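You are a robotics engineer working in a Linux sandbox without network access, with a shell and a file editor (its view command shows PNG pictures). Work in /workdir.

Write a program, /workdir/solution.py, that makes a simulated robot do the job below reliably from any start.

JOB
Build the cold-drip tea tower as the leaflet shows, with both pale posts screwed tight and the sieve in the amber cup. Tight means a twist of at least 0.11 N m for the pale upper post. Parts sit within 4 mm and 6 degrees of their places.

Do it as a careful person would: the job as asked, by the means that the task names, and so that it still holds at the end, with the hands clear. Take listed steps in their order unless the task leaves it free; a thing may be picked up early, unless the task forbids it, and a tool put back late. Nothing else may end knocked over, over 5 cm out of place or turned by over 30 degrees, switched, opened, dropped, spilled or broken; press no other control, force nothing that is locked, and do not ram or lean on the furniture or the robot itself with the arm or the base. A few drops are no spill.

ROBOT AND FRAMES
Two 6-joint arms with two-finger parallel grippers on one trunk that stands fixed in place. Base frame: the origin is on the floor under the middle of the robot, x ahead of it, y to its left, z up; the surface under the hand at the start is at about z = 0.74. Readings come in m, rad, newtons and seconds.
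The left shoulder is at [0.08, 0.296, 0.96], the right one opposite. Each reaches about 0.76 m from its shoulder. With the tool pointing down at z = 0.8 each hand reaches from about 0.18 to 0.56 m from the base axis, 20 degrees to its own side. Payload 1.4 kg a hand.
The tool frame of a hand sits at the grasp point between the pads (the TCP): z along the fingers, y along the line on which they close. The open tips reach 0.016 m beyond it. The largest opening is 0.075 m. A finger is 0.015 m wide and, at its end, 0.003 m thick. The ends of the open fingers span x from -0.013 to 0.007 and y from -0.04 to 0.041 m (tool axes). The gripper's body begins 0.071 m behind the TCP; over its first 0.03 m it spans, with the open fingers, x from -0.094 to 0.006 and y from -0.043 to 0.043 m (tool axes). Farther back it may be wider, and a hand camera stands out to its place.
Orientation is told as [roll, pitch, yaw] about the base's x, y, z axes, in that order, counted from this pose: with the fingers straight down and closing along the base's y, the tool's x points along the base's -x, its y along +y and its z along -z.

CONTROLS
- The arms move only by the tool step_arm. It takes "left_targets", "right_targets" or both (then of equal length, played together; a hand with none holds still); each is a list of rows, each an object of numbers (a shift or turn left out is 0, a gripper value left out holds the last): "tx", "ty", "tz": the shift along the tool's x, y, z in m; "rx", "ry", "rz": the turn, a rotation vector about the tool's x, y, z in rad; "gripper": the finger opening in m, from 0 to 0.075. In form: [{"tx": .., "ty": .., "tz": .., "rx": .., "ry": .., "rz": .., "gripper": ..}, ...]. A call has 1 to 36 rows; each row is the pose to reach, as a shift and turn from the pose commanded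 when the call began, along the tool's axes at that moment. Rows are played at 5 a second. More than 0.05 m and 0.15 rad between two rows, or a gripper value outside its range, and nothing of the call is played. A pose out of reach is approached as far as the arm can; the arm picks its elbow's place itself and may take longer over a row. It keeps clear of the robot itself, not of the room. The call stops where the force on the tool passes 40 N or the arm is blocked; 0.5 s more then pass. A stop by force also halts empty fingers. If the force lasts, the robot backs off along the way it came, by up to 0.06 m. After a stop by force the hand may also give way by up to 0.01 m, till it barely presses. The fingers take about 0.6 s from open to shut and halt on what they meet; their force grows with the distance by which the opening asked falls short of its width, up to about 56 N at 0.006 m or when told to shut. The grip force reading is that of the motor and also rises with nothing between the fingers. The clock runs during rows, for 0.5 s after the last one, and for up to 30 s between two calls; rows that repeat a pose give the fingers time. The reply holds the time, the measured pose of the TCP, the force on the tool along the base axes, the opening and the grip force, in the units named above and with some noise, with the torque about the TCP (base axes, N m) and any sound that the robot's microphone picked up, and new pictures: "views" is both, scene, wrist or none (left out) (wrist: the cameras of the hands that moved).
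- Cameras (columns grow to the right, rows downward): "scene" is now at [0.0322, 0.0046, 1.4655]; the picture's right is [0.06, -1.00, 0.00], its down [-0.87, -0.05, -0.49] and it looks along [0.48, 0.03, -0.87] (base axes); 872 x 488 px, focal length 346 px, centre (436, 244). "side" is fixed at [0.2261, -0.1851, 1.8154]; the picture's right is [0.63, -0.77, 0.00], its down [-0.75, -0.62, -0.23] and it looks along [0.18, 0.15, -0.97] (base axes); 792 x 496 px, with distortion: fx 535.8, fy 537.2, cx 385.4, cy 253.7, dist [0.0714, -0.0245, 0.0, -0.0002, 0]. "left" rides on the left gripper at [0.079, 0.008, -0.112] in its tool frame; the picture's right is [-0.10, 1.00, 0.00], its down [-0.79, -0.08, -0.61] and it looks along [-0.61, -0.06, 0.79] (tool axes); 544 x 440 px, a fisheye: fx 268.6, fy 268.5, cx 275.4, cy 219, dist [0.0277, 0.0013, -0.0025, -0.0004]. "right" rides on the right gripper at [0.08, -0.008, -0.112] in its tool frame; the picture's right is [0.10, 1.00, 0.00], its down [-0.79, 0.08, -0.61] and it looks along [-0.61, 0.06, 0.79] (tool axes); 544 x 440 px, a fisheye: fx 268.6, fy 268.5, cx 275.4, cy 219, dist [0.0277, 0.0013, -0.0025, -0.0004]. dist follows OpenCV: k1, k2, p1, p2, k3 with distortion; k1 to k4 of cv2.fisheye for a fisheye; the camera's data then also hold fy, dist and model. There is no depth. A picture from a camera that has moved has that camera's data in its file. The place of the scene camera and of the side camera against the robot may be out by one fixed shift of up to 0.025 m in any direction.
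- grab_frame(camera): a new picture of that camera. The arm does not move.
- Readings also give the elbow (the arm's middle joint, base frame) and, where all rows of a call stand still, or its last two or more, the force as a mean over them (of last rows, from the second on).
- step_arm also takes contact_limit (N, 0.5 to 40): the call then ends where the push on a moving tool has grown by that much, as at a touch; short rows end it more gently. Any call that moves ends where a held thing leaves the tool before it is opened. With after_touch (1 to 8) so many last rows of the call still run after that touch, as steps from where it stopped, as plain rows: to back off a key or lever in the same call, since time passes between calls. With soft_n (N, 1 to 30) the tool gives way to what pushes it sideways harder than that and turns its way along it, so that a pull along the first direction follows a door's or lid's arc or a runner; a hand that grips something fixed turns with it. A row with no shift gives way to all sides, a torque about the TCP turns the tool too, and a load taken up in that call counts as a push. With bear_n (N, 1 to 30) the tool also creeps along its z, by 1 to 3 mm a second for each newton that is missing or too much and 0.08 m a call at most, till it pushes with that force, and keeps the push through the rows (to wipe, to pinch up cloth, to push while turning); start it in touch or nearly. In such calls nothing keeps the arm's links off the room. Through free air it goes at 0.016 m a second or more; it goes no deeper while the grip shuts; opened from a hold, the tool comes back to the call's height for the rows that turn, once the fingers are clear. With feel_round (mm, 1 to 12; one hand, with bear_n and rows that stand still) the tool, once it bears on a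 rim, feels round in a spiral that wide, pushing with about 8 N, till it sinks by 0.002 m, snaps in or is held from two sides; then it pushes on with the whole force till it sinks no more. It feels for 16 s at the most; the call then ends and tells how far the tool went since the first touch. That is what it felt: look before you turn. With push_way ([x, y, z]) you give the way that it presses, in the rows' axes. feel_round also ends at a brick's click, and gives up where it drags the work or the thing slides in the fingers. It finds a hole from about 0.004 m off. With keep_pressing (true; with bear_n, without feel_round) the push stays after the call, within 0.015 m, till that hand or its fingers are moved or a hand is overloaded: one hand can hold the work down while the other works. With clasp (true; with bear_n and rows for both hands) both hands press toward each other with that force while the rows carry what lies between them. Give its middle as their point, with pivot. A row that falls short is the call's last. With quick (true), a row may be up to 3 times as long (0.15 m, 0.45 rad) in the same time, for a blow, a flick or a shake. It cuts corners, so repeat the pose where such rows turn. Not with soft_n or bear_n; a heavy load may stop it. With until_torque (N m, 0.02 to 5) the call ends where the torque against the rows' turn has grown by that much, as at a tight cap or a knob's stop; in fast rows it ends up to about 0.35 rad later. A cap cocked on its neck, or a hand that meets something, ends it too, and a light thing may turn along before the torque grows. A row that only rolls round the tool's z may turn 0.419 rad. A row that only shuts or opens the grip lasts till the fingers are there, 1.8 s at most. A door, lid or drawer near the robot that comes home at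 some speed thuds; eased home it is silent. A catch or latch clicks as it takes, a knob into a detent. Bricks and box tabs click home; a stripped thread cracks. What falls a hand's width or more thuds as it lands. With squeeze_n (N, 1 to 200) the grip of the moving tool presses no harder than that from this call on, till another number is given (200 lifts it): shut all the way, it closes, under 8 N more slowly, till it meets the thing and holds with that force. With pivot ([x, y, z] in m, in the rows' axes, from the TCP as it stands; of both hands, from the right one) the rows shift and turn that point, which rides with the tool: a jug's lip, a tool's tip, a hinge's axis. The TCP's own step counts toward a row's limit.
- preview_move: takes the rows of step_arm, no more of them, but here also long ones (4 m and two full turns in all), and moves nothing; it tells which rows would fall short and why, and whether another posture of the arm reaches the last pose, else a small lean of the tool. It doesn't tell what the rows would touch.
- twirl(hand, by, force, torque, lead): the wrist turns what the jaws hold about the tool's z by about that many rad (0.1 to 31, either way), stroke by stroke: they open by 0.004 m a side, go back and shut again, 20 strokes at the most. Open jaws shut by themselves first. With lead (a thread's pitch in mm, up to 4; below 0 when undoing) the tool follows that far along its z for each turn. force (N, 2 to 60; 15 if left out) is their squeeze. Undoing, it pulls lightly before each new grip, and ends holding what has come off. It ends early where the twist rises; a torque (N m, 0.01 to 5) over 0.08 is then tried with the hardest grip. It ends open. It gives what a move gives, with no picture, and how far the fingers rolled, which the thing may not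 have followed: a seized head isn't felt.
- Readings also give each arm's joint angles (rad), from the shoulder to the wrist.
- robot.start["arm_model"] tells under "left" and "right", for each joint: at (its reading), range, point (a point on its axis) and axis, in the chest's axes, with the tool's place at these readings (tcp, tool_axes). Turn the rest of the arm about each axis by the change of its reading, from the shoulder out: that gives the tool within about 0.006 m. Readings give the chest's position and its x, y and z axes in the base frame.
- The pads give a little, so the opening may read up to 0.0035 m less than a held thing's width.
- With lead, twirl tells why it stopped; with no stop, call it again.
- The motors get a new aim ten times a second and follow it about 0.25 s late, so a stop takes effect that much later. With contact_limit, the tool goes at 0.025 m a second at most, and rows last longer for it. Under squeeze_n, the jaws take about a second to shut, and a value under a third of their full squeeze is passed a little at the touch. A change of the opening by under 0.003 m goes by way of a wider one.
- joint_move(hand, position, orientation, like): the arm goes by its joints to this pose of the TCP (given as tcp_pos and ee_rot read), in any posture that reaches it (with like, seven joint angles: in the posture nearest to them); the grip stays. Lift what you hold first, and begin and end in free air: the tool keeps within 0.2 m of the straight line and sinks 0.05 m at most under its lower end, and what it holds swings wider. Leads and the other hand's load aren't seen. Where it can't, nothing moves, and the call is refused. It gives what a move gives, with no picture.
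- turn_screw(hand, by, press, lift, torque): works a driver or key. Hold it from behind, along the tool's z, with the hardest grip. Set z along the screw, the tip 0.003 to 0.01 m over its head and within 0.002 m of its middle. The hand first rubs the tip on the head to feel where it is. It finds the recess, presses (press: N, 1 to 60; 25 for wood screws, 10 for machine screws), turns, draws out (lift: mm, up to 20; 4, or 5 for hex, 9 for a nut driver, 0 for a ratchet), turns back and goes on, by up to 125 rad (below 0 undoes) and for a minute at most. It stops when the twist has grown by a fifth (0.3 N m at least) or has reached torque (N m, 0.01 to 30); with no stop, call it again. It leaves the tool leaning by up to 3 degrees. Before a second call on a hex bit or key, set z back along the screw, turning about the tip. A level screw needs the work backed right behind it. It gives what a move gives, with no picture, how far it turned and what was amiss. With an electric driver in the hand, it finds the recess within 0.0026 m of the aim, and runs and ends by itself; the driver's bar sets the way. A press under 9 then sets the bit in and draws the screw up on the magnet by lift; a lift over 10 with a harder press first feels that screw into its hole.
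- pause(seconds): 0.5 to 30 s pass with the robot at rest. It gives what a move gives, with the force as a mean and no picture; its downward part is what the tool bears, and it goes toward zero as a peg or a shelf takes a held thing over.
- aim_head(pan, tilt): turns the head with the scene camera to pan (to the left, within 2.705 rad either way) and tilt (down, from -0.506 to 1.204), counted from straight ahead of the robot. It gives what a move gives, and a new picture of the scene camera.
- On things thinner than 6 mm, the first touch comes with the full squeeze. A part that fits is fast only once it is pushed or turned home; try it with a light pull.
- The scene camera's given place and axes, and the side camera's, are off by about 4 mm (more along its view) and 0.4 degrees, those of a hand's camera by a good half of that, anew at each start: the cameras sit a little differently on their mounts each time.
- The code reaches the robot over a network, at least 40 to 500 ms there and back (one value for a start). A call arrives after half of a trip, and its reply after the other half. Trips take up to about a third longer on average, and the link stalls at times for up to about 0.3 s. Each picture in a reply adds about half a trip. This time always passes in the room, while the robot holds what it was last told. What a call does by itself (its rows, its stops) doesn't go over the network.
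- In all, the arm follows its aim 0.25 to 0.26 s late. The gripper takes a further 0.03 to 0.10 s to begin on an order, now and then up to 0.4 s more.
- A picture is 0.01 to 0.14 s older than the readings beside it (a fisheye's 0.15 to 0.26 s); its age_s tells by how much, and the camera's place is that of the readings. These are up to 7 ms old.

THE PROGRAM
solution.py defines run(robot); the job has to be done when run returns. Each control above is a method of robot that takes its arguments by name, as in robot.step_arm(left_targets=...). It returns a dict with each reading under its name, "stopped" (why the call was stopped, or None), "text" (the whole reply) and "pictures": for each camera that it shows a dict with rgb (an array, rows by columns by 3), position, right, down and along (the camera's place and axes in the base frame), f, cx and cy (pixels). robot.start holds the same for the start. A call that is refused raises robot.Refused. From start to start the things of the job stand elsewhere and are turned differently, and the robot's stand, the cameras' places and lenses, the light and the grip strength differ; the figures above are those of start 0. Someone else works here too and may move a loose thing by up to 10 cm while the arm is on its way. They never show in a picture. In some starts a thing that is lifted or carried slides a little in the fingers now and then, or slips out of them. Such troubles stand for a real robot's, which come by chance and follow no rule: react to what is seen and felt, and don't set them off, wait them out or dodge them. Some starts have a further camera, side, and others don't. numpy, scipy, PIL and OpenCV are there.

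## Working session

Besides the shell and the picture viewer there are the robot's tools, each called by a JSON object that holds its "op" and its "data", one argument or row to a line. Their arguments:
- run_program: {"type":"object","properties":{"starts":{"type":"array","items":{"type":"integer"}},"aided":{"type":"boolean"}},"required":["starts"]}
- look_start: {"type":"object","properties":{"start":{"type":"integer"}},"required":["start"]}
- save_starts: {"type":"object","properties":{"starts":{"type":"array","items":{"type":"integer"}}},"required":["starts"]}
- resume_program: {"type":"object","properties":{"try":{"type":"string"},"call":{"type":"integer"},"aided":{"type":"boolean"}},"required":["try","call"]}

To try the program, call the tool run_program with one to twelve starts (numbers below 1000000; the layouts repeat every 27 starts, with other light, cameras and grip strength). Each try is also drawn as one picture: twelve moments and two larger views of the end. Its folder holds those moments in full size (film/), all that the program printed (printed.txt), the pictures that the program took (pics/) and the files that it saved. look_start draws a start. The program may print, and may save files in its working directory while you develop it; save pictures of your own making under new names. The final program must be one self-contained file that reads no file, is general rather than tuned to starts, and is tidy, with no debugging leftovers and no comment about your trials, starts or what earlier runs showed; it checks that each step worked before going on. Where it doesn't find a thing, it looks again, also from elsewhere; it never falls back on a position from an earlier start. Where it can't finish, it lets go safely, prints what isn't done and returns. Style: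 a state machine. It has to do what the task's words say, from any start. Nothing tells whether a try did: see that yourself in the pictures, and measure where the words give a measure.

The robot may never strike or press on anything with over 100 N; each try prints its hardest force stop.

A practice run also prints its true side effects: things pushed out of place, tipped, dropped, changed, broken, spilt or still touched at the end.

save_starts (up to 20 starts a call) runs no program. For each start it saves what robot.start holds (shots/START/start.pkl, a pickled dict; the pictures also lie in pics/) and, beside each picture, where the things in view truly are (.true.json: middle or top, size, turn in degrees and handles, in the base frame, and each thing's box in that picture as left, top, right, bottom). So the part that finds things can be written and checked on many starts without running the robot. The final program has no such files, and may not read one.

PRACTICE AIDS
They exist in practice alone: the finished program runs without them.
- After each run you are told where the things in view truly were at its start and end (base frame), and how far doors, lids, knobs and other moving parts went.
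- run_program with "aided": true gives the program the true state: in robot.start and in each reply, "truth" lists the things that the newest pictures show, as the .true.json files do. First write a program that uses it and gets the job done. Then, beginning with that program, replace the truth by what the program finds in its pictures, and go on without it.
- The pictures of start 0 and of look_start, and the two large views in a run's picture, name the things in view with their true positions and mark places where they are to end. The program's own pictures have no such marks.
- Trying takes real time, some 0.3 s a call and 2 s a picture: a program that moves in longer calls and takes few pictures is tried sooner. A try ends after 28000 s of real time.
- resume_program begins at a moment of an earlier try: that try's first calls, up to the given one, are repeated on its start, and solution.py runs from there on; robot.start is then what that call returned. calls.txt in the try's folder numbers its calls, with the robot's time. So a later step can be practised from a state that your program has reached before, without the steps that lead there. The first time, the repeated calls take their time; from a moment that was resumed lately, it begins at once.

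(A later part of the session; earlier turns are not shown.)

```bash
cd /workdir && sed -n 1,330p mod/g_skills.py
```

```text
from f_motion import *

# ---------------------------------------------------------------- looking for things and handling parts

BUMP = 22
PITCH = 1.5 * MM / (2 * np.pi)
TIGHT = 0.2
LARGE = (PLINTH, BOARD, BOARD, LEAFLET, YOKE, YOKE, DARK_POST, DARK_POST)
SMALL = (FLASK, CUP, PALE_POST, PALE_POST, BEAKER, SIEVE, LID)
SWEEP = [np.array([x, y, TABLE]) for x in (0.33, 0.6) for y in (-0.32, 0, 0.32, 0.58)]


class Skills:
    """What the robot can do, each with its own checks; a check that fails raises Trouble."""

    def __init__(self, robot):
        self.scene = Scene(robot.start)
        self.arms = Arms(robot, self.scene)
        self.hands = list(self.scene.hands.values())
        self.built, self.doubted, self.alarms, self.views, self.source = {}, {}, {}, [], None

    def goal(self, step):
        """Where a step's part belongs, going by where its supports are now."""
        places = [self.built[name].world() @ step.at for name in step.on]
        if len(places) == 1:
            return places[0]
        a, b = (T[:3, 3] for T in places)
        return shift(*(a + b) / 2) @ turn(2, np.arctan2(a[1] - b[1], a[0] - b[0]))

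    def loose(self):
        """The parts that lie somewhere outside the tower."""
        used = [*self.built.values(), *(hand.held for hand in self.hands)]
        return [t for t in self.scene.placed() if t not in used and any(t.shape is step.shape for step in STEPS)]

    # Looking

    def doubt(self, thing, *hints):
        """Notes that a thing has to be looked for, first where it was believed to be and at the hinted poses."""
        self.doubted[thing] = [thing.world(), *hints] if thing.known() else list(hints)

    def check(self, views, things):
        """Fits things to views, in a wider window if they don't show at once; gives those that show.

        Raises Trouble if things that can be moved are in plain sight but don't show, once for a camera and a place.
        """
        fits, shown, moved = self.scene.observe(views, things), set(), []
        for thing in things:
            seen = [view for view in views if (thing, view) in fits]
            plain = tuple(view.camera for view in seen if fits[thing, view].share > 0.55)
            excess = max((fits[thing, view].quality for view in seen), default=0) - thing.shape.good_fit
            if excess < 0 and plain and (thing in self.loose() or thing.shape is PLINTH):
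                thing.loosen(spread(4, 1.5, 1, 3))
                fits.update(self.scene.observe(seen, [thing]))
                excess = max(fits[thing, view].quality for view in seen) - thing.shape.good_fit
                log("again", thing.name, excess)
                if excess < -0.14 and norm(self.alarms.get((thing, plain), 0) - thing.world()[:3, 3]) > 0.008:
                    self.alarms[thing, plain] = thing.world()[:3, 3]
                    self.doubt(thing)
                    moved.append(thing.name)
            if excess > 0:
                shown.add(thing)
        log("fits", views, fits)
        if moved:
            raise Trouble(f"not where it was: {', '.join(moved)}")
        return shown

    def look(self, hands, wanted=()):
        """Corrects the belief by the wanted things and what else these hands see near them; gives what shows."""
        self.views = self.arms.views([hand.camera for hand in hands])
        eyes = np.array([hand.camera.world()[:3, 3] for hand in hands])
        near = [t for t in self.scene.placed() if t not in wanted and not isinstance(t.parent, Hand)
                and norm(eyes - t.world()[:3, 3]).min() < 0.35]
        return self.check(self.views, [*wanted, *sorted(near, key=lambda t: t.shape in (BOARD, LEAFLET))])

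    def glance(self):
        """Checks from the head that things are still where they were, without correcting the belief."""
        belief, things = self.scene.belief, [self.built["plinth"], *self.loose()]
        views = self.arms.views([self.scene.head])
        before = belief.mean.copy(), belief.cov.copy()
        for thing in things:
            thing.loosen(spread(2, 1, 0.5, 1.5))
        try:
            self.check(views, things)
        finally:
            belief.mean, belief.cov = before

    def search(self, lately):
        """Looks for the doubted things in new pictures from all cameras, the large ones first from the head."""
        scene = self.scene
        views = self.arms.views([scene.head] + [hand.camera for hand in self.hands])
        searches = [Search(scene, view) for view in views]

        def seek(things, searches):
            for thing in things:
                if mount_fixture(scene, views, thing) if thing.shape in (RACK, STAND) \
                        else find(scene, searches, thing, self.doubted[thing], lately.get(thing)):
                    del self.doubted[thing]
                else:
                    self.doubt(thing, *self.doubted[thing][-2:])

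        for thing in self.doubted:
            thing.base = None
        if not self.built["plinth"].known():
            seek([t for t in self.doubted if t.shape in LARGE], searches[:1])
        for view in views[1:]:
            align(scene, view)
        seek(sorted(self.doubted, key=lambda t: t.shape not in FIXTURES), searches)
        found = [thing for thing in self.loose() if thing not in self.doubted]
        scene.wall = max([scene.wall] + [middle(t.shape, t.world())[1] + 0.15 for t in found])

    def look_further(self, visited):
        """Sends the free hands to new viewpoints, over doubted things or over the table; tells whether any are left."""
        def fresh(spots):
            return [spot for spot in spots if all(norm(spot - other) > 0.03 for other in visited)]

        doubted = [t for t in self.doubted if t.shape not in (RACK, STAND)]
        spots = fresh(middle(t.shape, t.world()) for t in doubted if t.known())
        if len(spots) < len(doubted):
            lately = [T[:3, 3] for t in doubted for T in self.doubted[t]] or [SWEEP[1]]
            spots += sorted(fresh(SWEEP), key=lambda spot: cdist([spot], lately).min())
        free = [hand for hand in self.hands if not hand.held]
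        for hand in free:
            for spot in spots:
                if hand is min(free, key=lambda h: norm(shoulder(h.side) - spot)):
                    visited.append(spot)
                    if self.overlook(hand, spot):
                        break
        return bool(spots)

    def overlook(self, hand, spot):
        """Brings a hand's camera to see a spot from above; tells whether it could."""
        points = spot + 0.03 * np.array([[0, 0, 0], [1, 0, 0], [-1, 0, 0], [0, 1, 0], [0, -1, 0], [0, 0, 1]])
        places = viewpoints(self.scene, hand, points, lambda ways: -abs(ways[:, 2] - 0.8), (0.2, 0.32), HIGH)
        return any(self.arms.try_travel(hand, q, OPEN) for q in places[:2])

    def watch(self, hand, points, worker, poses):
        """Brings a hand's camera to see points from the side, clear of where the worker is and will be."""
        own = unit((poses[0] @ worker.camera.local())[:3, 3] - points.mean(0))
        centres, radii = Space(self.scene, worker, worker.gap + 0.02).spheres(worker.joints(np.array(poses)))
        reserved = [(centres.reshape(-1, 3), np.tile(radii, len(poses)))]

        def merit(ways):
            return -abs(ways @ own) - 2 * abs(ways[:, 2] - 0.35)

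        places = viewpoints(self.scene, hand, points, merit, (0.13, 0.24), extra=reserved)
        return any(self.arms.try_travel(hand, q, OPEN) for q in places[:3])

    # Moving

    def park(self, hand):
        """Brings a hand to the side, from where its camera overlooks the table."""
        side = SIDE[hand.side]
        self.arms.travel(hand, hand.joints(tool_pose((0.26, 0.45 * side, 1.0), -0.45 * side, 0.4)))

    def stow(self, hand):
        side = SIDE[hand.side]
        self.arms.travel(hand, hand.joints(tool_pose((0.24, 0.46 * side, 0.99), 0.5 * side)))

    def go(self, hand, poses, gap=None, above=False):
        """Travels to the first of the poses, or above it; the other hand makes way for all of them."""
        other, q = self.scene.other(hand), hand.joints(np.array(poses))
        if np.isnan(q).any():
            raise Trouble("a pose is out of reach")
        space = Space(self.scene, hand, gap or hand.gap + 0.02)
        centres, radii = space.spheres(np.vstack([np.linspace(hand.true_q(), q[0], 8)[2:], q]))
        others, sizes = space.others
        if (cdist(centres.reshape(-1, 3), others) - sizes - np.tile(radii, len(centres))[:, None]).min() < 0.035:
            self.stow(other)
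        goal = Space(self.scene, hand, gap).climb(q[0]) if above else q[0]
        if not self.arms.try_travel(hand, goal, gap):
            self.stow(other)
            self.arms.travel(hand, goal, gap)

    def withdraw(self, hand):
        """Gets a hand out of a tight spot: up if it holds a part, else open and back along its fingers."""
        if not hand.held and hand.gap < OPEN - 0.01:
            self.arms.grip(hand, opening(self.scene, hand.gap))
        space, T = Space(self.scene, hand, hand.gap), hand.world()
        if space.clearance(hand.true_q()) < 0.01:
            back = np.linspace(0.01, 0.045 if hand.held else BACK_OFF, 6)
            way = shift(z=back) @ T if hand.held else T @ shift(z=-back)
            way = way[np.logical_and.accumulate(joint_room(hand.joints(way)) > 0.01)]
            if len(way):
                self.arms.line(hand, way[space.clearance(hand.joints(way)).argmax()], 0.008)

    # Handling

    def pick_up(self, plan):
        """Approaches a part under the eye of the hand's camera, grips it and lifts it."""
        hand, part, arms, gap = plan.hand, plan.part, self.arms, opening(self.scene, plan.width)

        def tool(back):
            return part.world() @ plan.grasp @ shift(z=-back)

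        self.go(hand, [tool(BACK_OFF), tool(0)], gap, above=True)
        self.glance()
        for backs in ((BACK_OFF,), (0.03,), (0.008, 0.0)):
            ribbed = part.shape in (DARK_POST, PALE_POST) and backs[0] == BACK_OFF
            part.loosen(spread(1, 0.5, 0.2, 1) + unsure((0, 0, 0), (0, 0, 8 * ribbed)), part.world())
            shown = self.look([hand], [part])
            log("approach", backs[0], part in shown, between(tool(0), hand.world()))
            if part not in shown and backs[0] < BACK_OFF:
                self.doubt(part)
                raise Trouble(f"the {part.name} does not show")
            if not np.isfinite(access(self.scene, hand, part, part.world(), tool(0)[None], plan.width, 0.0)[0]):
                raise Trouble(f"the way to the {part.name} is not free")
            for back in backs:
                if arms.line(hand, tool(back), **({"contact_limit": BUMP} if back < 0.03 else {})):
                    self.doubt(part)
                    raise Trouble(f"the hand met something on its way to the {part.name}")
        for _ in range(3):
            short = tool(0)[:3, 3] - hand.world()[:3, 3]
            log("short", between(tool(0), hand.world()))
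            if norm(short) < 1.8 * MM or arms.creep(hand, 0.7 * short):
                break
        miss = between(tool(0), hand.world()) * [1, 0, 1, 0, 1, 0]
        arms.grip(hand, 0, part.shape.squeeze)
        if abs(hand.gap - plan.width) > 0.005:
            self.doubt(part)
            raise Trouble(f"the {part.name} is not between the fingers")
        hand.held, self.source = part, hand.world()
        part.put(self.source @ inv(plan.grasp @ twist(miss)), unsure((1.2, 0.3, 1.2), (0.7, 2, 0.7)), hand, self.source)
        part.loosen(spread(0, 0, 0, 2))
        if arms.line(hand, shift(z=LIFT) @ hand.world(), 0.008, contact_limit=BUMP):
            raise Trouble(f"the {part.name} does not come up")
        self.look([hand])
        self.find_in_hand(hand)
        log("held", hand.gap, between(plan.grasp, inv(part.local())))

    def find_in_hand(self, hand):
        """Sees in the last views how a part sits in the fingers, where it may have slid."""
        part, belief = hand.held, self.scene.belief
        T, before, options = part.world(), (part.base, belief.mean, belief.cov), []
        square = part.shape is DARK_POST
        for slide, spin in [(1, 0), (6, 0)] + [(1, 45 * DEG)] * square:
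            part.base, belief.mean, belief.cov = before[0], before[1].copy(), before[2].copy()
            if spin:
                part.put(T @ turn(2, spin), spread(1, 1, 1, 2), hand)
            part.loosen(unsure((slide, 0.2, slide), (0.3 * slide, 2 * slide, 0.3 * slide)), hand.world())
            fits = self.scene.observe(self.views, [part])
            quality = np.mean([fit.quality for fit in fits.values()] or 0)
            options.append((quality - 0.04 * (slide > 1) - 0.03 * (spin > 0), part.base, belief.mean, belief.cov))
        log("in hand", [option[0] for option in options])
        _, part.base, belief.mean, belief.cov = max(options, key=lambda option: option[0])

    def place(self, hand, step):
        """Lowers the part in a hand into a step's place; gives the hands whose cameras see it."""
        part, arms, other, entry = hand.held, self.arms, self.scene.other(hand), step.entry
        rating, way = delivery(self.scene, hand, self.goal(step), entry + 0.02)
        if not np.isfinite(rating):
            raise Trouble(f"the {part.name} can't be put down as it is held")

        def tool(height):
            return shift(z=height) @ self.goal(step) @ way @ inv(part.local())

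        def miss():
            return part.world()[:3, 3] - self.goal(step)[:3, 3]

        poses = [tool(entry + 0.022), tool(0), tool(0) @ shift(z=-BACK_OFF)]
        self.go(hand, poses)
        points = apply(self.goal(step) @ shift(z=entry / 2), part.shape.curves[::10, :3] * [1, 1, 0.3])
        eyes = [hand, other] if entry and self.watch(other, points, hand, poses) else [hand]
        supports = [self.built[name] for name in step.on]
        for _ in range(4):
            self.look(eyes, supports)
            self.find_in_hand(hand)
            rating = access(self.scene, hand, part, self.goal(step) @ way, tool(0)[None], hand.gap, entry)[0]
            if not np.isfinite(rating):
                raise Trouble(f"the {part.name} has slid in the fingers")
            arms.line(hand, tool(entry + 0.009), 0.005)
            part.loosen(unsure((1, 0.1, 1), (0.3, 2, 0.3)), hand.world())
            shown = self.look(eyes, supports + [part])
            if entry and shown.isdisjoint(self.built.values()):
                self.doubt(self.built["plinth"])
                raise Trouble("the tower does not show")
            arms.line(hand, tool(entry + 0.005), 0.005)
            log("above", [t in shown for t in supports + [part]], between(self.goal(step) @ way, part.world()))
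            self.feed(hand, miss, entry)
            part.loosen(unsure((1.5, 0.2, 1.5), (0.5, 2, 0.5)), hand.world())
            for thing in self.built.values():
                thing.loosen(spread(0.5, 0, 0, 0.3) if thing.shape is PLINTH else spread(0.3, 0.2, 0.5, 0.5))
            self.look(eyes, supports + [part])
            log("seated", between(self.goal(step) @ way, part.world()))
            if miss()[2] < (max(3 * MM, entry / 3) if entry else 12 * MM):
                return eyes
            arms.line(hand, shift(z=entry + 0.014 - miss()[2]) @ hand.world(), 0.005)
        raise Trouble(f"the {part.name} does not go in")

    def feed(self, hand, miss, entry):
        """Lowers a part in small steps and steers it; where it stalls, it presses lightly and feels round."""
        aim, stalls = miss()[2], 0
        trail = []  # dev
        for _ in range(30):
            aside, height = miss()[:2], miss()[2]
            if height < 0.7 * MM or height < 2.5 * MM and aim < 0.3 * MM or stalls > 7:
                break
            inside = height < entry - 3 * MM
            stride = 5 * MM if inside else np.clip(4 * MM - 2 * norm(aside), 0.5 * MM, 2 * MM)
            lower = max(aim - min(stride, height), height - (5 + 2 * (inside and not stalls) + 0.3 * stalls) * MM)
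            probe = 0.5 * MM * np.sqrt(stalls) * turn(2, 2.4 * stalls)[:2, 0]
            if self.arms.creep(hand, [*(0.3 if inside else 0.7) * (probe - aside), lower - aim]):
                break
            aim = lower
            stalls = stalls + 1 if miss()[2] > max(aim + 3 * MM, height - 0.5 * MM) else 0
            trail.append("%.1f,%.1f,%.1f/%.1f" % (*miss() / MM, aim / MM))  # dev
        log("feed", *trail)

    def release(self, hand):
        """Lets go of a part and backs away from it."""
        part, hand.held = hand.held, None
        part.attach(None).loosen(spread(1, 1.5, 1.5, 2))
        self.arms.grip(hand, opening(self.scene, hand.gap))
        self.arms.line(hand, hand.world() @ shift(z=-BACK_OFF))

    def put_back(self, hand):
        """Lowers a part to where it was taken from, until it touches, and lets go."""
        self.go(hand, [shift(z=LIFT) @ self.source, self.source])
        self.arms.line(hand, self.source, 0.005, contact_limit=BUMP)
        self.release(hand)

    def tighten(self, post, dark):
        """Turns a pale post down a dark one's stud, stroke by stroke, until the twist stops two strokes in a row."""
        arms = self.arms
        rating, hand, grasp, angle = stroke_plan(self.scene, post)
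        log("screw", hand.side, rating, angle / DEG, lean(grasp @ pose(DOWN, np.zeros(3))) / DEG)
        if not np.isfinite(rating):
            raise Trouble("no hand can turn the pale post")
        gap, shares = opening(self.scene, post.shape.widths[0]), np.linspace(0, 1, int(angle / 0.105) + 2)
        sweep = shift(z=-shares * angle * PITCH) @ turn(2, -shares * angle) @ grasp
        facing, stops = turn(2, heading(post.world())), 0
```

```bash
cd /workdir && sed -n 330,370p mod/g_skills.py; cat mod/f_motion.py; cat build.py; sed -n 1,25p solution.py
```

```text
        facing, stops = turn(2, heading(post.world())), 0

        def axis():
            return shift(*post.world()[:3, 3]) @ facing

        def height():
            post.loosen(spread(0.5, 0.5, 0.5, 5))
            shown = self.look([hand], [dark, post])
            log("post", dark in shown, post in shown, between(dark.world(), post.world()))
            if post not in shown:
                self.doubt(post)
                raise Trouble("the pale post does not show on its stud")
            return between(dark.world(), post.world())[2] - SCREWED_DOWN

        self.go(hand, [axis() @ grasp @ shift(z=-BACK_OFF), *axis() @ sweep[::3]], gap)
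        self.look([hand], [dark, post])
        arms.line(hand, axis() @ grasp @ shift(z=-0.015))
        for stroke in range(int(5.5 * 2 * np.pi / angle) + 2):
            if stroke % 3 == 0 and not stops:
                height()
                arms.line(hand, axis() @ grasp)
            stopped = arms.follow(hand, hand.joints(axis() @ sweep[1:]), 0, True, until_torque=TIGHT, squeeze_n=25)
            turned = -heading(inv(axis()) @ hand.world() @ inv(grasp) @ turn(2, angle / 2)) + angle / 2
            log("stroke", turned / DEG, arms.reply[hand.side + "_ft_torque"][2], hand.gap, stopped)
            if hand.gap < EMPTY or stopped and "torque" not in stopped:
                raise Trouble(f"a stroke on the pale post went wrong ({stopped})")
            stops = stops + 1 if stopped else 0
            screwed = shift(z=-turned * PITCH) @ turn(2, wrap(-turned, np.pi / 4))
            post.put(post.world() @ screwed, spread(0.3, 0.3, 0.3, 2), dark)
            if stopped:
                arms.grip(hand, gap)
            if stops == 2:
                break
            arms.follow(hand, hand.joints(axis() @ sweep[shares * angle < turned][::-1]), gap, not stopped)
        arms.line(hand, hand.world() @ shift(z=-BACK_OFF))
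        if stops < 2 or height() > 1.5 * MM:
            raise Trouble("the pale post is not screwed down")
from e_plan import *

# ---------------------------------------------------------------- moving and looking

ROW_KEYS = ("tx", "ty", "tz", "rx", "ry", "rz")
EMPTY = 0.003
FRICTION = np.array([0.03, 0.12, 0.05, 0.5, 0.4, 0.4]) * DEG


class Trouble(Exception):
    """A step did not go as it should."""


def subdivide(side, q):
    """Rows of joint angles from the first of q through the others, in strides that the robot accepts."""
    rows = []
    for a, b in zip(q, q[1:]):
        poses = links(side, np.linspace(a, b, 11))[-1]
        strides = between(poses[:-1], poses[1:])
        n = int(10 * max(norm(strides[:, :3]).max() / 0.038, norm(strides[:, 3:]).max() / 0.12)) + 1
        rows += list(np.linspace(a, b, n + 1)[1:])
    return rows


class Arms:
    """Moves the hands to true poses in the room and takes pictures."""

    def __init__(self, robot, scene):
        self.robot, self.scene, self.reply, self.adrift = robot, scene, robot.start, set()

    def call(self, control, **arguments):
        try:
            self.reply = getattr(self.robot, control)(**arguments)
        except self.robot.Refused as refusal:
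            raise Trouble(f"a move was refused ({refusal})") from None
        for hand in self.scene.hands.values():
            hand.note(self.reply)
        return self.reply

    def play(self, hand, commands, gap=None, **options):
        """Plays commanded poses as rows; gives why that stopped early, or None."""
        stopped, hands = None, self.scene.hands.values()
        while len(commands) and not stopped:
            now, commands = np.array(commands[:36]), commands[36:]
            rows = [dict(zip(ROW_KEYS, map(float, row))) for row in between(hand.command, now)]
            rows = rows if gap is None else [dict(row, gripper=float(gap)) for row in rows]
            reply = self.call("step_arm", **{hand.side + "_targets": rows}, **options)
            stopped = reply["stopped"] or next((key for key in reply if "out of reach" in key), None)
            hand.command = now[-1]
        if stopped:
            for each in hands:
                each.command = each.read
                self.adrift.add(each.side)
        for each in hands:
            if each.held and (each.gap < EMPTY or "left the tool" in (stopped or "")):
                raise Trouble(f"the {each.held.name} slipped")
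        return stopped

    def anchor(self, hand):
        """After a stop the commanded pose is known only roughly; a joint move on the spot sets it anew."""
        if hand.side in self.adrift:
            here, side = hand.read, hand.side
            self.adrift.remove(side)
            with contextlib.suppress(Trouble):
                self.call("joint_move", hand=side, position=list(self.reply[side + "_tcp_pos"]),
                          orientation=list(self.reply[side + "_ee_rot"]), like=list(self.reply[side + "_joint angles"]))
                hand.command = here

    def follow(self, hand, q, gap=None, grip_first=False, **options):
        """Plays true joint angles as rows, leading each joint by its friction in the way that it turns."""
        if np.isnan(q).any():
            raise Trouble("a pose is out of reach")
        self.anchor(hand)
        lead = np.nan_to_num(joints(hand.side, hand.command) - hand.q)
        lead, last, rows = np.clip(lead, -FRICTION - 0.3 * DEG, FRICTION + 0.3 * DEG), hand.q, []
        for row in subdivide(hand.side, np.vstack([hand.q, hand.reading(q)])):
            lead = lead + (FRICTION * np.sign(row - last) - lead) * np.minimum(abs(row - last) / (0.3 * DEG), 1)
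            rows.append(row + lead)
            last = row
        commands = [hand.command] * grip_first + list(links(hand.side, np.array(rows + rows[-1:]))[-1])
        return self.play(hand, commands, gap, **options)

    def line(self, hand, T, step=0.012, gap=None, **options):
        """Goes straight to a true pose; gives why that stopped early, or None."""
        way = between(hand.world(), T)
        n = int(max(norm(way[:3]) / step, norm(way[3:]) / 0.1)) + 1
        poses = hand.world() @ twist(np.arange(1, n + 1)[:, None] / n * way)
        return self.follow(hand, hand.joints(poses), gap, **options)

    def creep(self, hand, move):
        """Shifts the command a little in the room's axes, so that what friction holds back adds up."""
        self.anchor(hand)
        return self.play(hand, [shift(*move) @ hand.command] * 2)

    def try_travel(self, hand, q, gap=None):
        """Goes to true joint angles by a route that is clear of everything; tells whether there was one."""
        route = Space(self.scene, hand, max(gap or 0, hand.gap)).route(q)
        if route is None:
            return False
        rows = []
        for a, b in zip(route, route[1:]):
            length = abs(b - a).max()
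            if length > 0.005:
                ease = (b - a) * min(0.04 / length, 0.3)
                rows += [a + ease, b - ease, b]
        stopped = self.follow(hand, np.array(rows or [q]), gap)
        if stopped:
            raise Trouble(f"a move was cut short ({stopped})")
        return True

    def travel(self, hand, q, gap=None):
        if not self.try_travel(hand, q, gap):
            raise Trouble("there is no clear way")

    def grip(self, hand, gap, squeeze=None):
        return self.play(hand, [hand.command], gap, **({"squeeze_n": squeeze} if squeeze else {}))

    def views(self, cameras):
        """New pictures from these cameras, with the arms at rest."""
        self.call("pause", seconds=0.5)
        for hand in self.scene.hands.values():
            hand.drift()
        return [View(self.robot.grab_frame(camera=c.name)["pictures"][c.name], c) for c in cameras]
# concatenates mod/*.py into one tidy file: python3 build.py [out]
import ast,sys,re
MODS='a_geometry b_shapes b_parts c_belief d_vision d_search e_plan f_motion g_skills h_states'.split()
HEAD='''"""Builds the cold-drip tea tower with both arms.

The program knows the shapes of the parts. It finds them in the pictures by colour and outline, and keeps one joint
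estimate of all things, cameras and arm errors, which every new picture corrects. One hand carries a part while the
other watches from the side. The state machine is the class Job at the end of the file.
"""
'''
def strip(src):
    tree=ast.parse(src); lines=src.split('\n'); drop=set()
    for n in ast.walk(tree):
        dev=(isinstance(n,ast.ImportFrom) and n.module in MODS or isinstance(n,ast.FunctionDef) and n.name=='log'
             or isinstance(n,ast.Expr) and isinstance(n.value,ast.Call) and getattr(n.value.func,'id','')=='log')
        if dev: drop|=set(range(n.lineno-1,n.end_lineno))
    return '\n'.join(l for i,l in enumerate(lines) if i not in drop and not l.endswith('# dev')).strip('\n')
text=HEAD+'\n\n\n'.join(strip(open(f'mod/{m}.py').read()) for m in MODS)+'\n'
text=re.sub(r'\n{4,}','\n\n\n',text)
tree=ast.parse(text)
# names that are stored but never loaded
for f in ast.walk(tree):
    if isinstance(f,ast.FunctionDef):
        st={n.id for n in ast.walk(f) if isinstance(n,ast.Name) and isinstance(n.ctx,ast.Store)}|{a.arg for a in f.args.args}
        ld={n.id for n in ast.walk(f) if isinstance(n,ast.Name) and isinstance(n.ctx,ast.Load)}
        if st-ld-{'_','self'}: print('unused in',f.name,st-ld-{'_','self'})
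words=re.findall(r'\w+',text)
for n in ast.walk(tree):
    names=[n.name] if isinstance(n,(ast.FunctionDef,ast.ClassDef)) else [n.attr] if isinstance(n,ast.Attribute) and isinstance(n.ctx,ast.Store) else [n.id] if isinstance(n,ast.Name) and isinstance(n.ctx,ast.Store) and n.id.isupper() else []
    for w in names:
        if words.count(w)<2: print('used once:',w)
print('long lines',[i+1 for i,l in enumerate(text.split('\n')) if len(l)>120],'lines',text.count('\n'))
open(sys.argv[1] if len(sys.argv)>1 else 'built.py','w').write(text)
"""Builds the cold-drip tea tower with both arms.

The program knows the shapes of the parts. It finds them in the pictures by colour and outline, and keeps one joint
estimate of all things, cameras and arm errors, which every new picture corrects. One hand carries a part while the
other watches from the side. The state machine is the class Job at the end of the file.
"""
import collections
import contextlib
import enum
import functools
import itertools
import os

# The matrices are small, so that further threads would only slow them down.
os.environ["OMP_NUM_THREADS"] = os.environ["OPENBLAS_NUM_THREADS"] = "1"

import cv2
import numpy as np
from scipy.spatial import ConvexHull
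from scipy.spatial.distance import cdist
from scipy.spatial.transform import Rotation

cv2.setNumThreads(1)

# ---------------------------------------------------------------- poses and kinematics
```

```bash
cd /workdir && cat mod/b_parts.py; cat mod/dims.py | head -90
```

```text
from b_shapes import *

# ---------------------------------------------------------------- the parts of the tower and what stands around

WAYS = 24
SPAN = 62
# Tilts of the tool, in degrees, for parts at the end of the arm's reach.
STRETCHED = (45, 52, 57, 61, 64, 70)


def grips(width, heights, depths=(0,), x=0, azimuths=(0,), tilts=range(0, 136, 15), cost=0.0):
    """Manners of gripping across an upright axis at x: the tool's pose, the width between the pads and a cost.

    The axis crosses the pads at the given height, and by the given depth beyond the grasp point.
    """
    return [(tool_pose((x * MM, 0, z * MM), azimuth * DEG, tilt * DEG, spin) @ shift(-depth * MM / 3, 0, -depth * MM),
             width * MM, cost)
            for z, depth, azimuth, tilt, spin in itertools.product(heights, depths, azimuths, tilts, (0, np.pi))
            if tilt or not spin]


def fingertips(width, heights, depth=10.5, tilts=(35, 45, 55, 65, 75, 90, 105, 120, 135), cost=0.5):
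    """Manners of gripping that reach a part which lies fallen over on the table."""
    return grips(width, heights, (depth,), tilts=tilts, cost=cost)


def part(shape, manners, flats=WAYS, fold=WAYS, squeeze=25):
    """Makes a shape a part: it can be gripped from so many ways round, and fits its place in fold ways.

    A grasp costs the more, the farther it is from the part's axis and from pointing down along it.
    """
    rounds = turn(2, np.arange(WAYS) * 2 * np.pi / WAYS)
    poses, shape.widths, costs = map(np.array, zip(*manners))
    shape.grasps = rounds @ poses[:, None]
    shape.costs = (costs + 8 * norm(poses[:, :2, 3]) + 0.3 * (1 + poses[:, 2, 2]))[:, None]
    shape.fold, shape.squeeze = fold, squeeze
    shape.ways = np.arange(WAYS) % (WAYS // flats) == 0
    return shape


def make_plinth():
    shape = Shape("plinth", DARK, spacing=3).solid(0, 25, half=(85.5, 52.4)).solid(0, 5, half=(87, 54.5))
    shape.solid(25, 30, 32.3, hole=29.5)
    shape.lathe([(0, 5), (0, 25.1, 0.3), (-9, 25.1)], 4, (85.5, 52.4))
    shape.lathe([(-9, 0), (0, 0, 0), (0, 2)], 4, (86, 54.1))
    shape.lathe([(32.3, 28), (32.3, 29.8, 0), (29.5, 29.8)], tone=BRASS)
    shape.lathe([(31, 25.1), (32.3, 25.1, 0), (32.3, 27)], tone=BRASS)
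    shape.lathe([(32.3, 29.9), (29.5, 29.9, 0), (29.5, 25)], tone=BRASS)
    for x in (-SPAN, SPAN):
        shape.lathe([(9.5, 25.1), (7.5, 25.1, 0.5), (7.5, 9)], 4, at=(x, 0), tone=HOLLOW)
    return shape.paint("walnut", (-76, -45, -15, 15, 45, 76), (-43, -17, 17, 43), [25])


def make_beaker():
    shape = Shape("beaker", opaque=False, tilts=(0, 90), good_fit=0.45).solid(0, 58, 27.2, hole=25.2).solid(0, 3, 27.2)
    shape.lathe([(0, 0), (26.8, 0, 0.3), (27.2, 43.3, 0.8), (27.2, 51.3, 0.8), (27.2, 57.8, 0.3), (25.2, 57.8, 0.3),
                 (25.2, 3)])
    shape.paint("glass", (-14, 14), (-14, 14), (12, 28, 44))
    return part(shape, grips(54, (32, 44)) + grips(54, (44, 50), (8,), tilts=STRETCHED))


def make_cup():
    shape = Shape("amber cup", AMBER, False, tilts=(0, 90, 78, 55, 30, 180))
    shape.solid(22, 60, 26.7, hole=23.9).solid(0, 24, 20.7)
    shape.lathe([(0, 0), (16.5, 0, 0), (20.7, 6, 0), (20.7, 21.8, 0), (26.7, 21.8, 0), (26.7, 49.7, 0.6),
                 (26.7, 55.8, 0.6), (26.7, 59.7, 0.4), (23.9, 59.7, 0.4), (23.9, 22)])
    shape.paint("amber", (-12, 12), (-12, 12), (12, 30, 48))
    return part(shape, grips(53, (38, 47)) + grips(53, (44, 52), (8,), tilts=STRETCHED))


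def make_flask():
    shape = Shape("blue flask", BLUE, False, tilts=(0, 90, 70, 50, 30, 180))
    shape.solid(23.5, 72.6, 28.8, hole=25.8).solid(9.3, 26, 20.8).solid(0, 10, 4)
    shape.lathe([(0, 9.3), (17.2, 9.3, 0), (20.8, 13.6, 0), (20.8, 23.3, 0), (28.8, 23.3, 0), (28.8, 60.5, 0.6),
                 (28.8, 66.6, 0.6), (28.8, 72.5, 0.4), (25.8, 72.5, 0.4), (25.8, 24)])
    shape.paint("blue", (-13, 13), (-13, 13), (20, 40, 60))
    return part(shape, grips(57.5, (42, 54)) + grips(57.5, (52, 64), (8,), tilts=STRETCHED))


def make_lid():
    shape = Shape("lid", tilts=(0, 65, 142), good_fit=0.38).solid(0, 6.6, 25).solid(6.6, 11, 28.9).solid(11, 27.6, 9.3)
    shape.lathe([(0, 0), (24.5, 0, 0), (25, 6.6, 0), (28.9, 6.6, 0.5), (28.9, 10.7, 0.6), (9, 12.6, 0.6),
                 (9.4, 26.3, 0.3), (7.9, 27.5, 0), (0, 27.5)])
    shape.paint("maple", (-15, 0, 15), (-15, 0, 15), [10])
    by_knob = grips(18.5, (21, 23), (5, 8), tilts=(0, 15, 30, 45, 50, 54, 60, 75, 90))
    return part(shape, by_knob + fingertips(57.8, (9,), 5, (90, 97, 104, 111)))


def make_sieve():
    shape = Shape("sieve", tilts=(0, 109), good_fit=0.45).solid(0, 3.5, 22.7).solid(3.5, 34.3, 2.9).solid(34.3, 49.5, 7)
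    shape.lathe([(0, 0), (22.6, 0, 0.5), (22.6, 3.5, 0.6), (2.9, 3.5, 0), (2.9, 34.3)])
    shape.lathe([(2.9, 34.3), (7, 34.3, 0), (7, 48.7, 0), (0, 48.7)], tone=DARK)
    shape.paint("black", (-2, 2), (-2, 2), (39, 45)).paint("white", (-12, 12), (-12, 12), [2])
    return part(shape, grips(14, (43,), (3, 7)) + fingertips(14, (42,)) + fingertips(45.4, (2,)))


def make_dark_post():
    shape = Shape("dark post", DARK, tilts=(0, 90)).solid(0, 16, half=(7, 7))
    shape.solid(16, 96.3, 10.5).solid(96.3, 121, 3.8)
    shape.lathe([(0, 0), (7, 0, 0.2), (7, 16)], 4, ribs=0.2)
    shape.lathe([(7, 16), (10.5, 16, 0.2), (10.5, 96.3, 0.3), (0, 96.3)], 8, ribs=0.2)
    shape.lathe([(10.5, 96.3), (3.65, 96.3, 0.6), (3.65, 118.6, 0), (2.5, 120.3, 0), (0, 120.3)], tone=NEUTRAL)
    shape.paint("walnut", (-4, 4), (-4, 4), (28, 48, 68, 88))
    by_stud = fingertips(7.3, (108, 114), cost=2)
    return part(shape, grips(21, (60, 80)) + fingertips(21, (22, 45, 64, 78, 89)) + by_stud, 8, 4, 40)


def make_pale_post():
    shape = Shape("pale post", tilts=(0, 90)).solid(0, 77.6, 10.6).solid(77.6, 94, 3.8)
    shape.lathe([(0, 0), (11, 0, 0.5), (11, 13.6, 0.8), (11, 14.6)], tone=BRASS)
    shape.lathe([(10.5, 13.6), (10.5, 77.5, 0.4), (0, 77.5)], 8, ribs=0.3)
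    shape.lathe([(10.5, 77.5), (3.8, 77.5, 0.6), (3.8, 90.5, 0), (2.6, 93.1, 0), (0, 93.1)], tone=BRASS)
    shape.paint("maple", (-4, 4), (-4, 4), (24, 46, 68))
    return part(shape, grips(21, (42, 60)) + fingertips(21, (7, 24, 40, 56, 70)), 8, WAYS, 40)


def make_yoke():
    def off_bar(points):
        return (abs(points[:, 1]) > 12.4) | (abs(points[:, 0]) > SPAN)

    shape = Shape("yoke", DARK, tilts=(0, 25, 45), good_fit=0.45).solid(0, 11.6, 29.9, hole=21.9)
    shape.lathe([(22, 0), (29.9, 0, 0.3), (29.9, 11.5, 0.3), (22, 11.5)], keep=off_bar)
    shape.lathe([(30, 11.5), (21.9, 11.5, 0.3), (21.9, 0, 0.3), (30, 0)])
    for k in (-1, 1):
        end = (k * SPAN, 0)
        shape.solid(0, 11.6, 14.4, hole=4.9, at=end).solid(0, 11.6, half=(14, 11.9), at=(k * 39, 0))
        shape.lathe([(5, 0), (14.4, 0, 0.3), (14.4, 11.5, 0.3), (5, 11.5)], at=end, keep=off_bar)
        shape.lathe([(14, 11.5), (4.9, 11.5, 0.6), (4.9, 0, 0.6), (14, 0)], at=end, tone=NEUTRAL)
        for y, (z, up) in itertools.product((-1, 1), ((0.3, -1), (11.2, 1))):
            shape.line((k * 29, y * 11.85, z), (k * 52, y * 11.85, z), ((0, y, 0), (0, 0, up)), crease=0.3)
    tilts = (0, 15, 30, 38, 45)
    manners = grips(59.5, (8.5, 10.5), (9,), 0, range(-50, 51, 10), tilts)
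    manners += [m for x in (-SPAN, SPAN) for m in grips(28.7, (8.5, 10.5), (9,), x, range(-30, 31, 10), tilts)]
    manners += [m for x in (-48, 48) for m in grips(57, (8.5, 10.5), (9,), x, (80, 90, 100), (0, 15, 30, 45, 55))]
    shape.paint("walnut", (-70, -52, -42, -32, 32, 42, 52, 70), (-7, 7), [9]).paint("walnut", (-9, 9), (-24, 24), [9])
    return part(shape, manners, 2, 2, 50)


def make_board():
    shape = Shape("board", WHITE, spacing=5).solid(0, 7.5, half=(135, 100))
    for k in (-1, 1):
        shape.solid(0, 10.6, half=(2, 99), at=(k * 132.2, 0)).solid(0, 10.6, half=(134, 2), at=(0, k * 97))
    shape.paint("white", (-122, -60, 0, 60, 122), (-87, -30, 30, 87), [8])
    return shape.lathe([(-9, 0), (0, 0, 0), (0, 10.6, 0), (-4, 10.6)], 4, (134.2, 99.1))


def make_rack():
    shape = Shape("rack", spacing=3).solid(8, 26, half=(49.7, 17.8), at=(-65, 65))
    return shape.lathe([(0, 8), (0, 25.7, 1), (-9, 25.7)], 4, (49.7, 17.8), (-65, 65))


def make_stand():
    shape = Shape("stand").solid(8, 19.5, 22.1, hole=8.8, at=(87.5, 47.2))
    return shape.lathe([(22.1, 8), (22.1, 19.1, 1), (8.8, 19.1, 1), (8.8, 8)], at=(87.5, 47.2))


def make_leaflet(top=53):
    shape = Shape("leaflet", opaque=False, spacing=8)
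    for k in range(8):
        front = -96 + (top + 96) * k / 8
        shape.solid(33 * k, 33 * (k + 1), half=(210, (96 - front) / 2), at=(0, (96 + front) / 2))
    corners = np.array([(-210, -96, 4), (210, -96, 4), (210, top, 265), (-210, top, 265)])
    face = unit((0, -261, top + 96))
    for a, b in zip(corners, np.roll(corners, -1, 0)):
        out = unit(np.cross(b - a, face))
        shape.line(a, b, (0.02 * out + face, 0.02 * out - face), tone=WHITE)
    for colour, xs, z in (("walnut", (118, 132, 180, 194), 22), ("walnut", (118, 132, 180, 194), 50),
                          ("white", (-200, -112, -8, 95), 15), ("white", (-200, -112, -8, 95, 200), 110),
                          ("white", (130, 165, 200), 250)):
        shape.paint(colour, xs, [-96 + (top + 96) * z / 265], [z])
    return shape


BEAKER, CUP, FLASK, LID, SIEVE = make_beaker(), make_cup(), make_flask(), make_lid(), make_sieve()
PLINTH, DARK_POST, PALE_POST, YOKE = make_plinth(), make_dark_post(), make_pale_post(), make_yoke()
BOARD, RACK, STAND, LEAFLET = make_board(), make_rack(), make_stand(), make_leaflet()
GLASS, FIXTURES = (BEAKER, CUP, FLASK), (BOARD, RACK, STAND)

# A step puts a part at a pose in the frame of the plinth or of parts of earlier steps, which it enters that deep.
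Step = collections.namedtuple("Step", "name shape on at entry")
STEPS = [Step(name, shape, on, shift(x * MM, 0, z * MM), entry * MM) for name, shape, on, x, z, entry in (
    ("beaker", BEAKER, ("plinth",), 0, 26, 5),
    ("first dark post", DARK_POST, ("plinth",), SPAN, 9.5, 16.5),
    ("second dark post", DARK_POST, ("plinth",), -SPAN, 9.5, 16.5),
    ("lower yoke", YOKE, ("first dark post", "second dark post"), 0, 96.3, 25),
    ("first pale post", PALE_POST, ("first dark post",), 0, 113.5, 8),
    ("second pale post", PALE_POST, ("second dark post",), 0, 113.5, 8),
    ("amber cup", CUP, ("lower yoke",), 0, -10, 22),
    ("sieve", SIEVE, ("amber cup",), 0, 26.3, 34),
    ("upper yoke", YOKE, ("first pale post", "second pale post"), 0, 77.6, 16),
    ("blue flask", FLASK, ("upper yoke",), 0, -11.5, 23),
    ("lid", LID, ("blue flask",), 0, 66, 7),
)]
SCREWED_DOWN = 108.4 * MM
# parametric shapes for measuring (development only)
from b_shapes import *
import json, os
D = dict(
 plinth=dict(tx=85.5,ty=53,tz=24.5,bx=87.5,by=54.5,bz=5,ro=32.4,ri=29.3,rz=30,rz2=29,sx=62,sh=8),
 beaker=dict(r=27,ri=24.5,h=58,b0=45,b1=51,r0=27),
 cup=dict(r=26.5,ri=24,h=60,b0=47,b1=53,zs=22,rn=20,zc=4,rc=16.5),
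 flask=dict(r=28.5,ri=26,h=73,b0=60,b1=66,zs=26,rn=20,zb=12,zc=15,rc=17,rt=4),
 lid=dict(rp=25,zp=6,r=29,zd=11,zc=14,rk=9.2,h=28,rp0=24.5,rk0=9.2),
 sieve=dict(r=23,zd=3,rs=3,zk=36,rk=7,h=50),
 dark=dict(t=7,zt=16,r=10.5,zb=99,rs=4,h=121,zs=119,rs1=2.5),
 pale=dict(rf=10.5,zf=14,r=10.5,zb=80,rp=3,h=94,zp=92,rp1=1.8),
 yoke=dict(ro=29.5,ri=21.5,h=12,sx=62,rb=13.5,rh=5,w=10.5,hb=12,hb0=0),
 board=dict(hx=135,hy=100,hz=9.5,w=4,fz=8),
 rack=dict(x=-65,y=65,hx=50,hy=16,h=27,sh=7.5,dx=30),
 stand=dict(x=90,y=50,ro=22,ri=8,h=20),
 leaflet=dict(hx=210,y0=-94,y1=0,z0=2,h=265),
)
if os.path.exists('/workdir/dims.json'):
    for k,v in json.load(open('/workdir/dims.json')).items(): D[k].update(v)
def plinth(tx,ty,tz,bx,by,bz,ro,ri,rz,rz2,sx,sh):
    s=Shape(DARK,spacing=3).solid(0,tz,half=(tx,ty)).solid(0,bz,half=(bx,by)).solid(tz,rz,ro,hole=ri)
    s.lathe([(0,bz+.1),(0,tz,.3),(-9,tz)],4,(tx,ty))
    s.lathe([(-9,0),(0,0,0),(0,2)],4,(bx,by))
    s.lathe([(ro,rz-2),(ro,rz,0),(ri,rz)],tone=BRASS)
    s.lathe([(ro-1,tz),(ro,tz,0),(ro,tz+2)],tone=BRASS)
    s.lathe([(ro,rz2),(ri,rz2,0),(ri,tz)],tone=BRASS)
    for x in (-sx,sx): s.lathe([(sh+2,tz),(sh,tz,.5),(sh,9)],4,at=(x,0),tone=HOLLOW)
    return s
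def beaker(r,ri,h,b0,b1,r0):
    return Shape(opaque=False).solid(0,h,r,hole=ri).solid(0,3,r).lathe([(0,0),(r0,0,.3),(r,b0,.8),(r,b1,.8),(r,h,.3),(ri,h,.3),(ri,3)])
def cup(r,ri,h,b0,b1,zs,rn,zc,rc):
    return Shape(AMBER,False).solid(zs,h,r,hole=ri).solid(0,zs+2,rn).lathe([(0,0),(rc,0,0),(rn,zc,0),(rn,zs,0),(r,zs,0),(r,b0,.6),(r,b1,.6),(r,h,.4),(ri,h,.4),(ri,zs)])
def flask(r,ri,h,b0,b1,zs,rn,zb,zc,rc,rt):
    s=Shape(BLUE,False).solid(zs,h,r,hole=ri).solid(zb,zs+2,rn).solid(0,zb,rt).lathe([(0,zb),(rc,zb,0),(rn,zc,0),(rn,zs,0),(r,zs,0),(r,b0,.6),(r,b1,.6),(r,h,.4),(ri,h,.4),(ri,zs)])
    return s
def lid(rp,zp,r,zd,zc,rk,h,rp0,rk0):
    return Shape().solid(0,zp,rp).solid(zp,zd,r).solid(zd,h,rk).lathe([(0,0),(rp0,0,0),(rp,zp,0),(r,zp,.5),(r,zd,.6),(rk0,zc,.6),(rk,h,.3),(rk-1.5,h+1.2,0),(0,h+1.2)])
def sieve(r,zd,rs,zk,rk,h):
    s=Shape().solid(0,zd,r).solid(zd,zk,rs).solid(zk,h,rk)
    return s.lathe([(0,0),(r,0,.5),(r,zd,.6),(rs,zd,0),(rs,zk)]).lathe([(rs,zk),(rk,zk,0),(rk,h,0),(0,h)],tone=DARK)
def dark(t,zt,r,zb,rs,h,zs,rs1):
    s=Shape(DARK).solid(0,zt,half=(t,t)).solid(zt,zb,r).solid(zb,h,rs)
    s.lathe([(0,0),(t,0,.2),(t,zt)],4,ribs=.2).lathe([(t,zt),(r,zt,.2),(r,zb,.3),(0,zb)],8,ribs=.2)
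    return s.lathe([(r,zb),(rs,zb,.6),(rs,zs,0),(rs1,h,0),(0,h)],tone=NEUTRAL)
def pale(rf,zf,r,zb,rp,h,zp,rp1):
    s=Shape().solid(0,zb,r).solid(zb,h,rp)
    s.lathe([(0,0),(rf,0,.5),(rf,zf,.8),(rf,zf+1)],tone=BRASS).lathe([(r,zf),(r,zb,.4),(0,zb)],8,ribs=.3)
    return s.lathe([(r,zb),(rp,zb,.6),(rp,zp,0),(rp1,h,0),(0,h)],tone=BRASS)
def yoke(ro,ri,h,sx,rb,rh,w,hb,hb0):
    s=Shape(DARK).solid(0,h,ro,hole=ri)
    def off_bar(p): return (abs(p[:,1])>w+.5)|(abs(p[:,0])>sx)
    s.lathe([(ri,0),(ro,0,.3),(ro,h,.3),(ri,h)],keep=off_bar).lathe([(ro,h),(ri,h,.3),(ri,0,.3),(ro,0)])
    for k in (-1,1):
        s.solid(0,h,rb,hole=rh,at=(k*sx,0)).solid(0,h,half=(14,w),at=(k*39,0))
        s.lathe([(rh,0),(rb,0,.3),(rb,h,.3),(rh,h)],at=(k*sx,0),keep=off_bar).lathe([(rb,h),(rh,h,.6),(rh,0,.6),(rb,0)],at=(k*sx,0),tone=NEUTRAL)
        for y,(z,up) in itertools.product((-1,1),((hb0,-1),(hb,1))):
            s.line((k*29,y*w,z),(k*52,y*w,z),((0,y,0),(0,0,up)),crease=.3)
    return s
def board(hx,hy,hz,w,fz):
    s=Shape(WHITE,spacing=5).solid(0,fz-.5,half=(hx,hy))
    for k in (-1,1): s.solid(0,hz,half=(w/2,hy),at=(k*(hx-w/2),0)).solid(0,hz,half=(hx,w/2),at=(0,k*(hy-w/2)))
    return s.lathe([(-9,0),(0,0,0),(0,hz,0),(-w,hz)],4,(hx,hy))
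def rack(x,y,hx,hy,h,sh,dx):
    s=Shape(spacing=3).solid(8,h,half=(hx,hy),at=(x,y)).lathe([(0,8),(0,h,1),(-9,h)],4,(hx,hy),(x,y))
    return s
def stand(x,y,ro,ri,h):
    return Shape().solid(8,h,ro,hole=ri,at=(x,y)).lathe([(ro,8),(ro,h,1),(ri,h,1),(ri,8)],at=(x,y))
def leaflet(hx,y0,y1,z0,h):
    s=Shape(NEUTRAL,spacing=8)
    for k in range(8):
        f=y0+(y1-y0)*k/8; s.solid(h*k/8,h*(k+1)/8,half=(hx,(96-f)/2),at=(0,(96+f)/2))
    s.opaque=False
    n=unit((0,-(h-z0),y1-y0)); P=[(-hx,y0,z0),(hx,y0,z0),(hx,y1,h),(-hx,y1,h)]
    for a,b in zip(P,P[1:]+P[:1]):
        o=unit(np.cross(np.subtract(b,a),n)); s.line(a,b,(n+.02*o,-n+.02*o),tone=WHITE)
    return s
def make(k,**over): return globals()[k](**{**D[k],**over})
```

```bash
cd /workdir && ls runs | tail -8; ls runs/034* | head -30; for d in runs/034*/*2044*; do echo $d; ls $d; cat $d/printed.txt; done
```

```text
034_start2184
034_start2212
034_start2240
034_start2269
034_start2302
034_start2335
035_start2015
035_start2240
runs/034_start2015:
calls.txt
film
film.png
pics
printed.txt
solution.py

runs/034_start2044:
calls.txt
film
film.png
pics
printed.txt
solution.py

runs/034_start2072:
calls.txt
film
film.png
pics
printed.txt
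solution.py

runs/034_start2100:
calls.txt
film
film.png
pics
printed.txt
runs/034*/*2044*ls: cannot access 'runs/034*/*2044*': No such file or directory
cat: 'runs/034*/*2044*/printed.txt': No such file or directory
```

```bash
cd /workdir && cat runs/034_start2044/printed.txt; wc -l runs/034_start2044/calls.txt; ls runs/034_start2044/pics | wc -l; grep -n -iE "left the tool|thud|stopp" runs/034_start2044/calls.txt | cut -c1-260 | head -30
```

```text
done: beaker
done: first dark post
done: second dark post
trouble: not where it was: yoke
done: lower yoke
done: first pale post
done: second pale post
trouble: the amber cup slipped
trouble: the amber cup slipped
trouble: the amber cup is not to be found
trouble: the amber cup is not to be found
trouble: the amber cup is not to be found
not done: amber cup, sieve, upper yoke, blue flask, lid
604 runs/034_start2044/calls.txt
392
```

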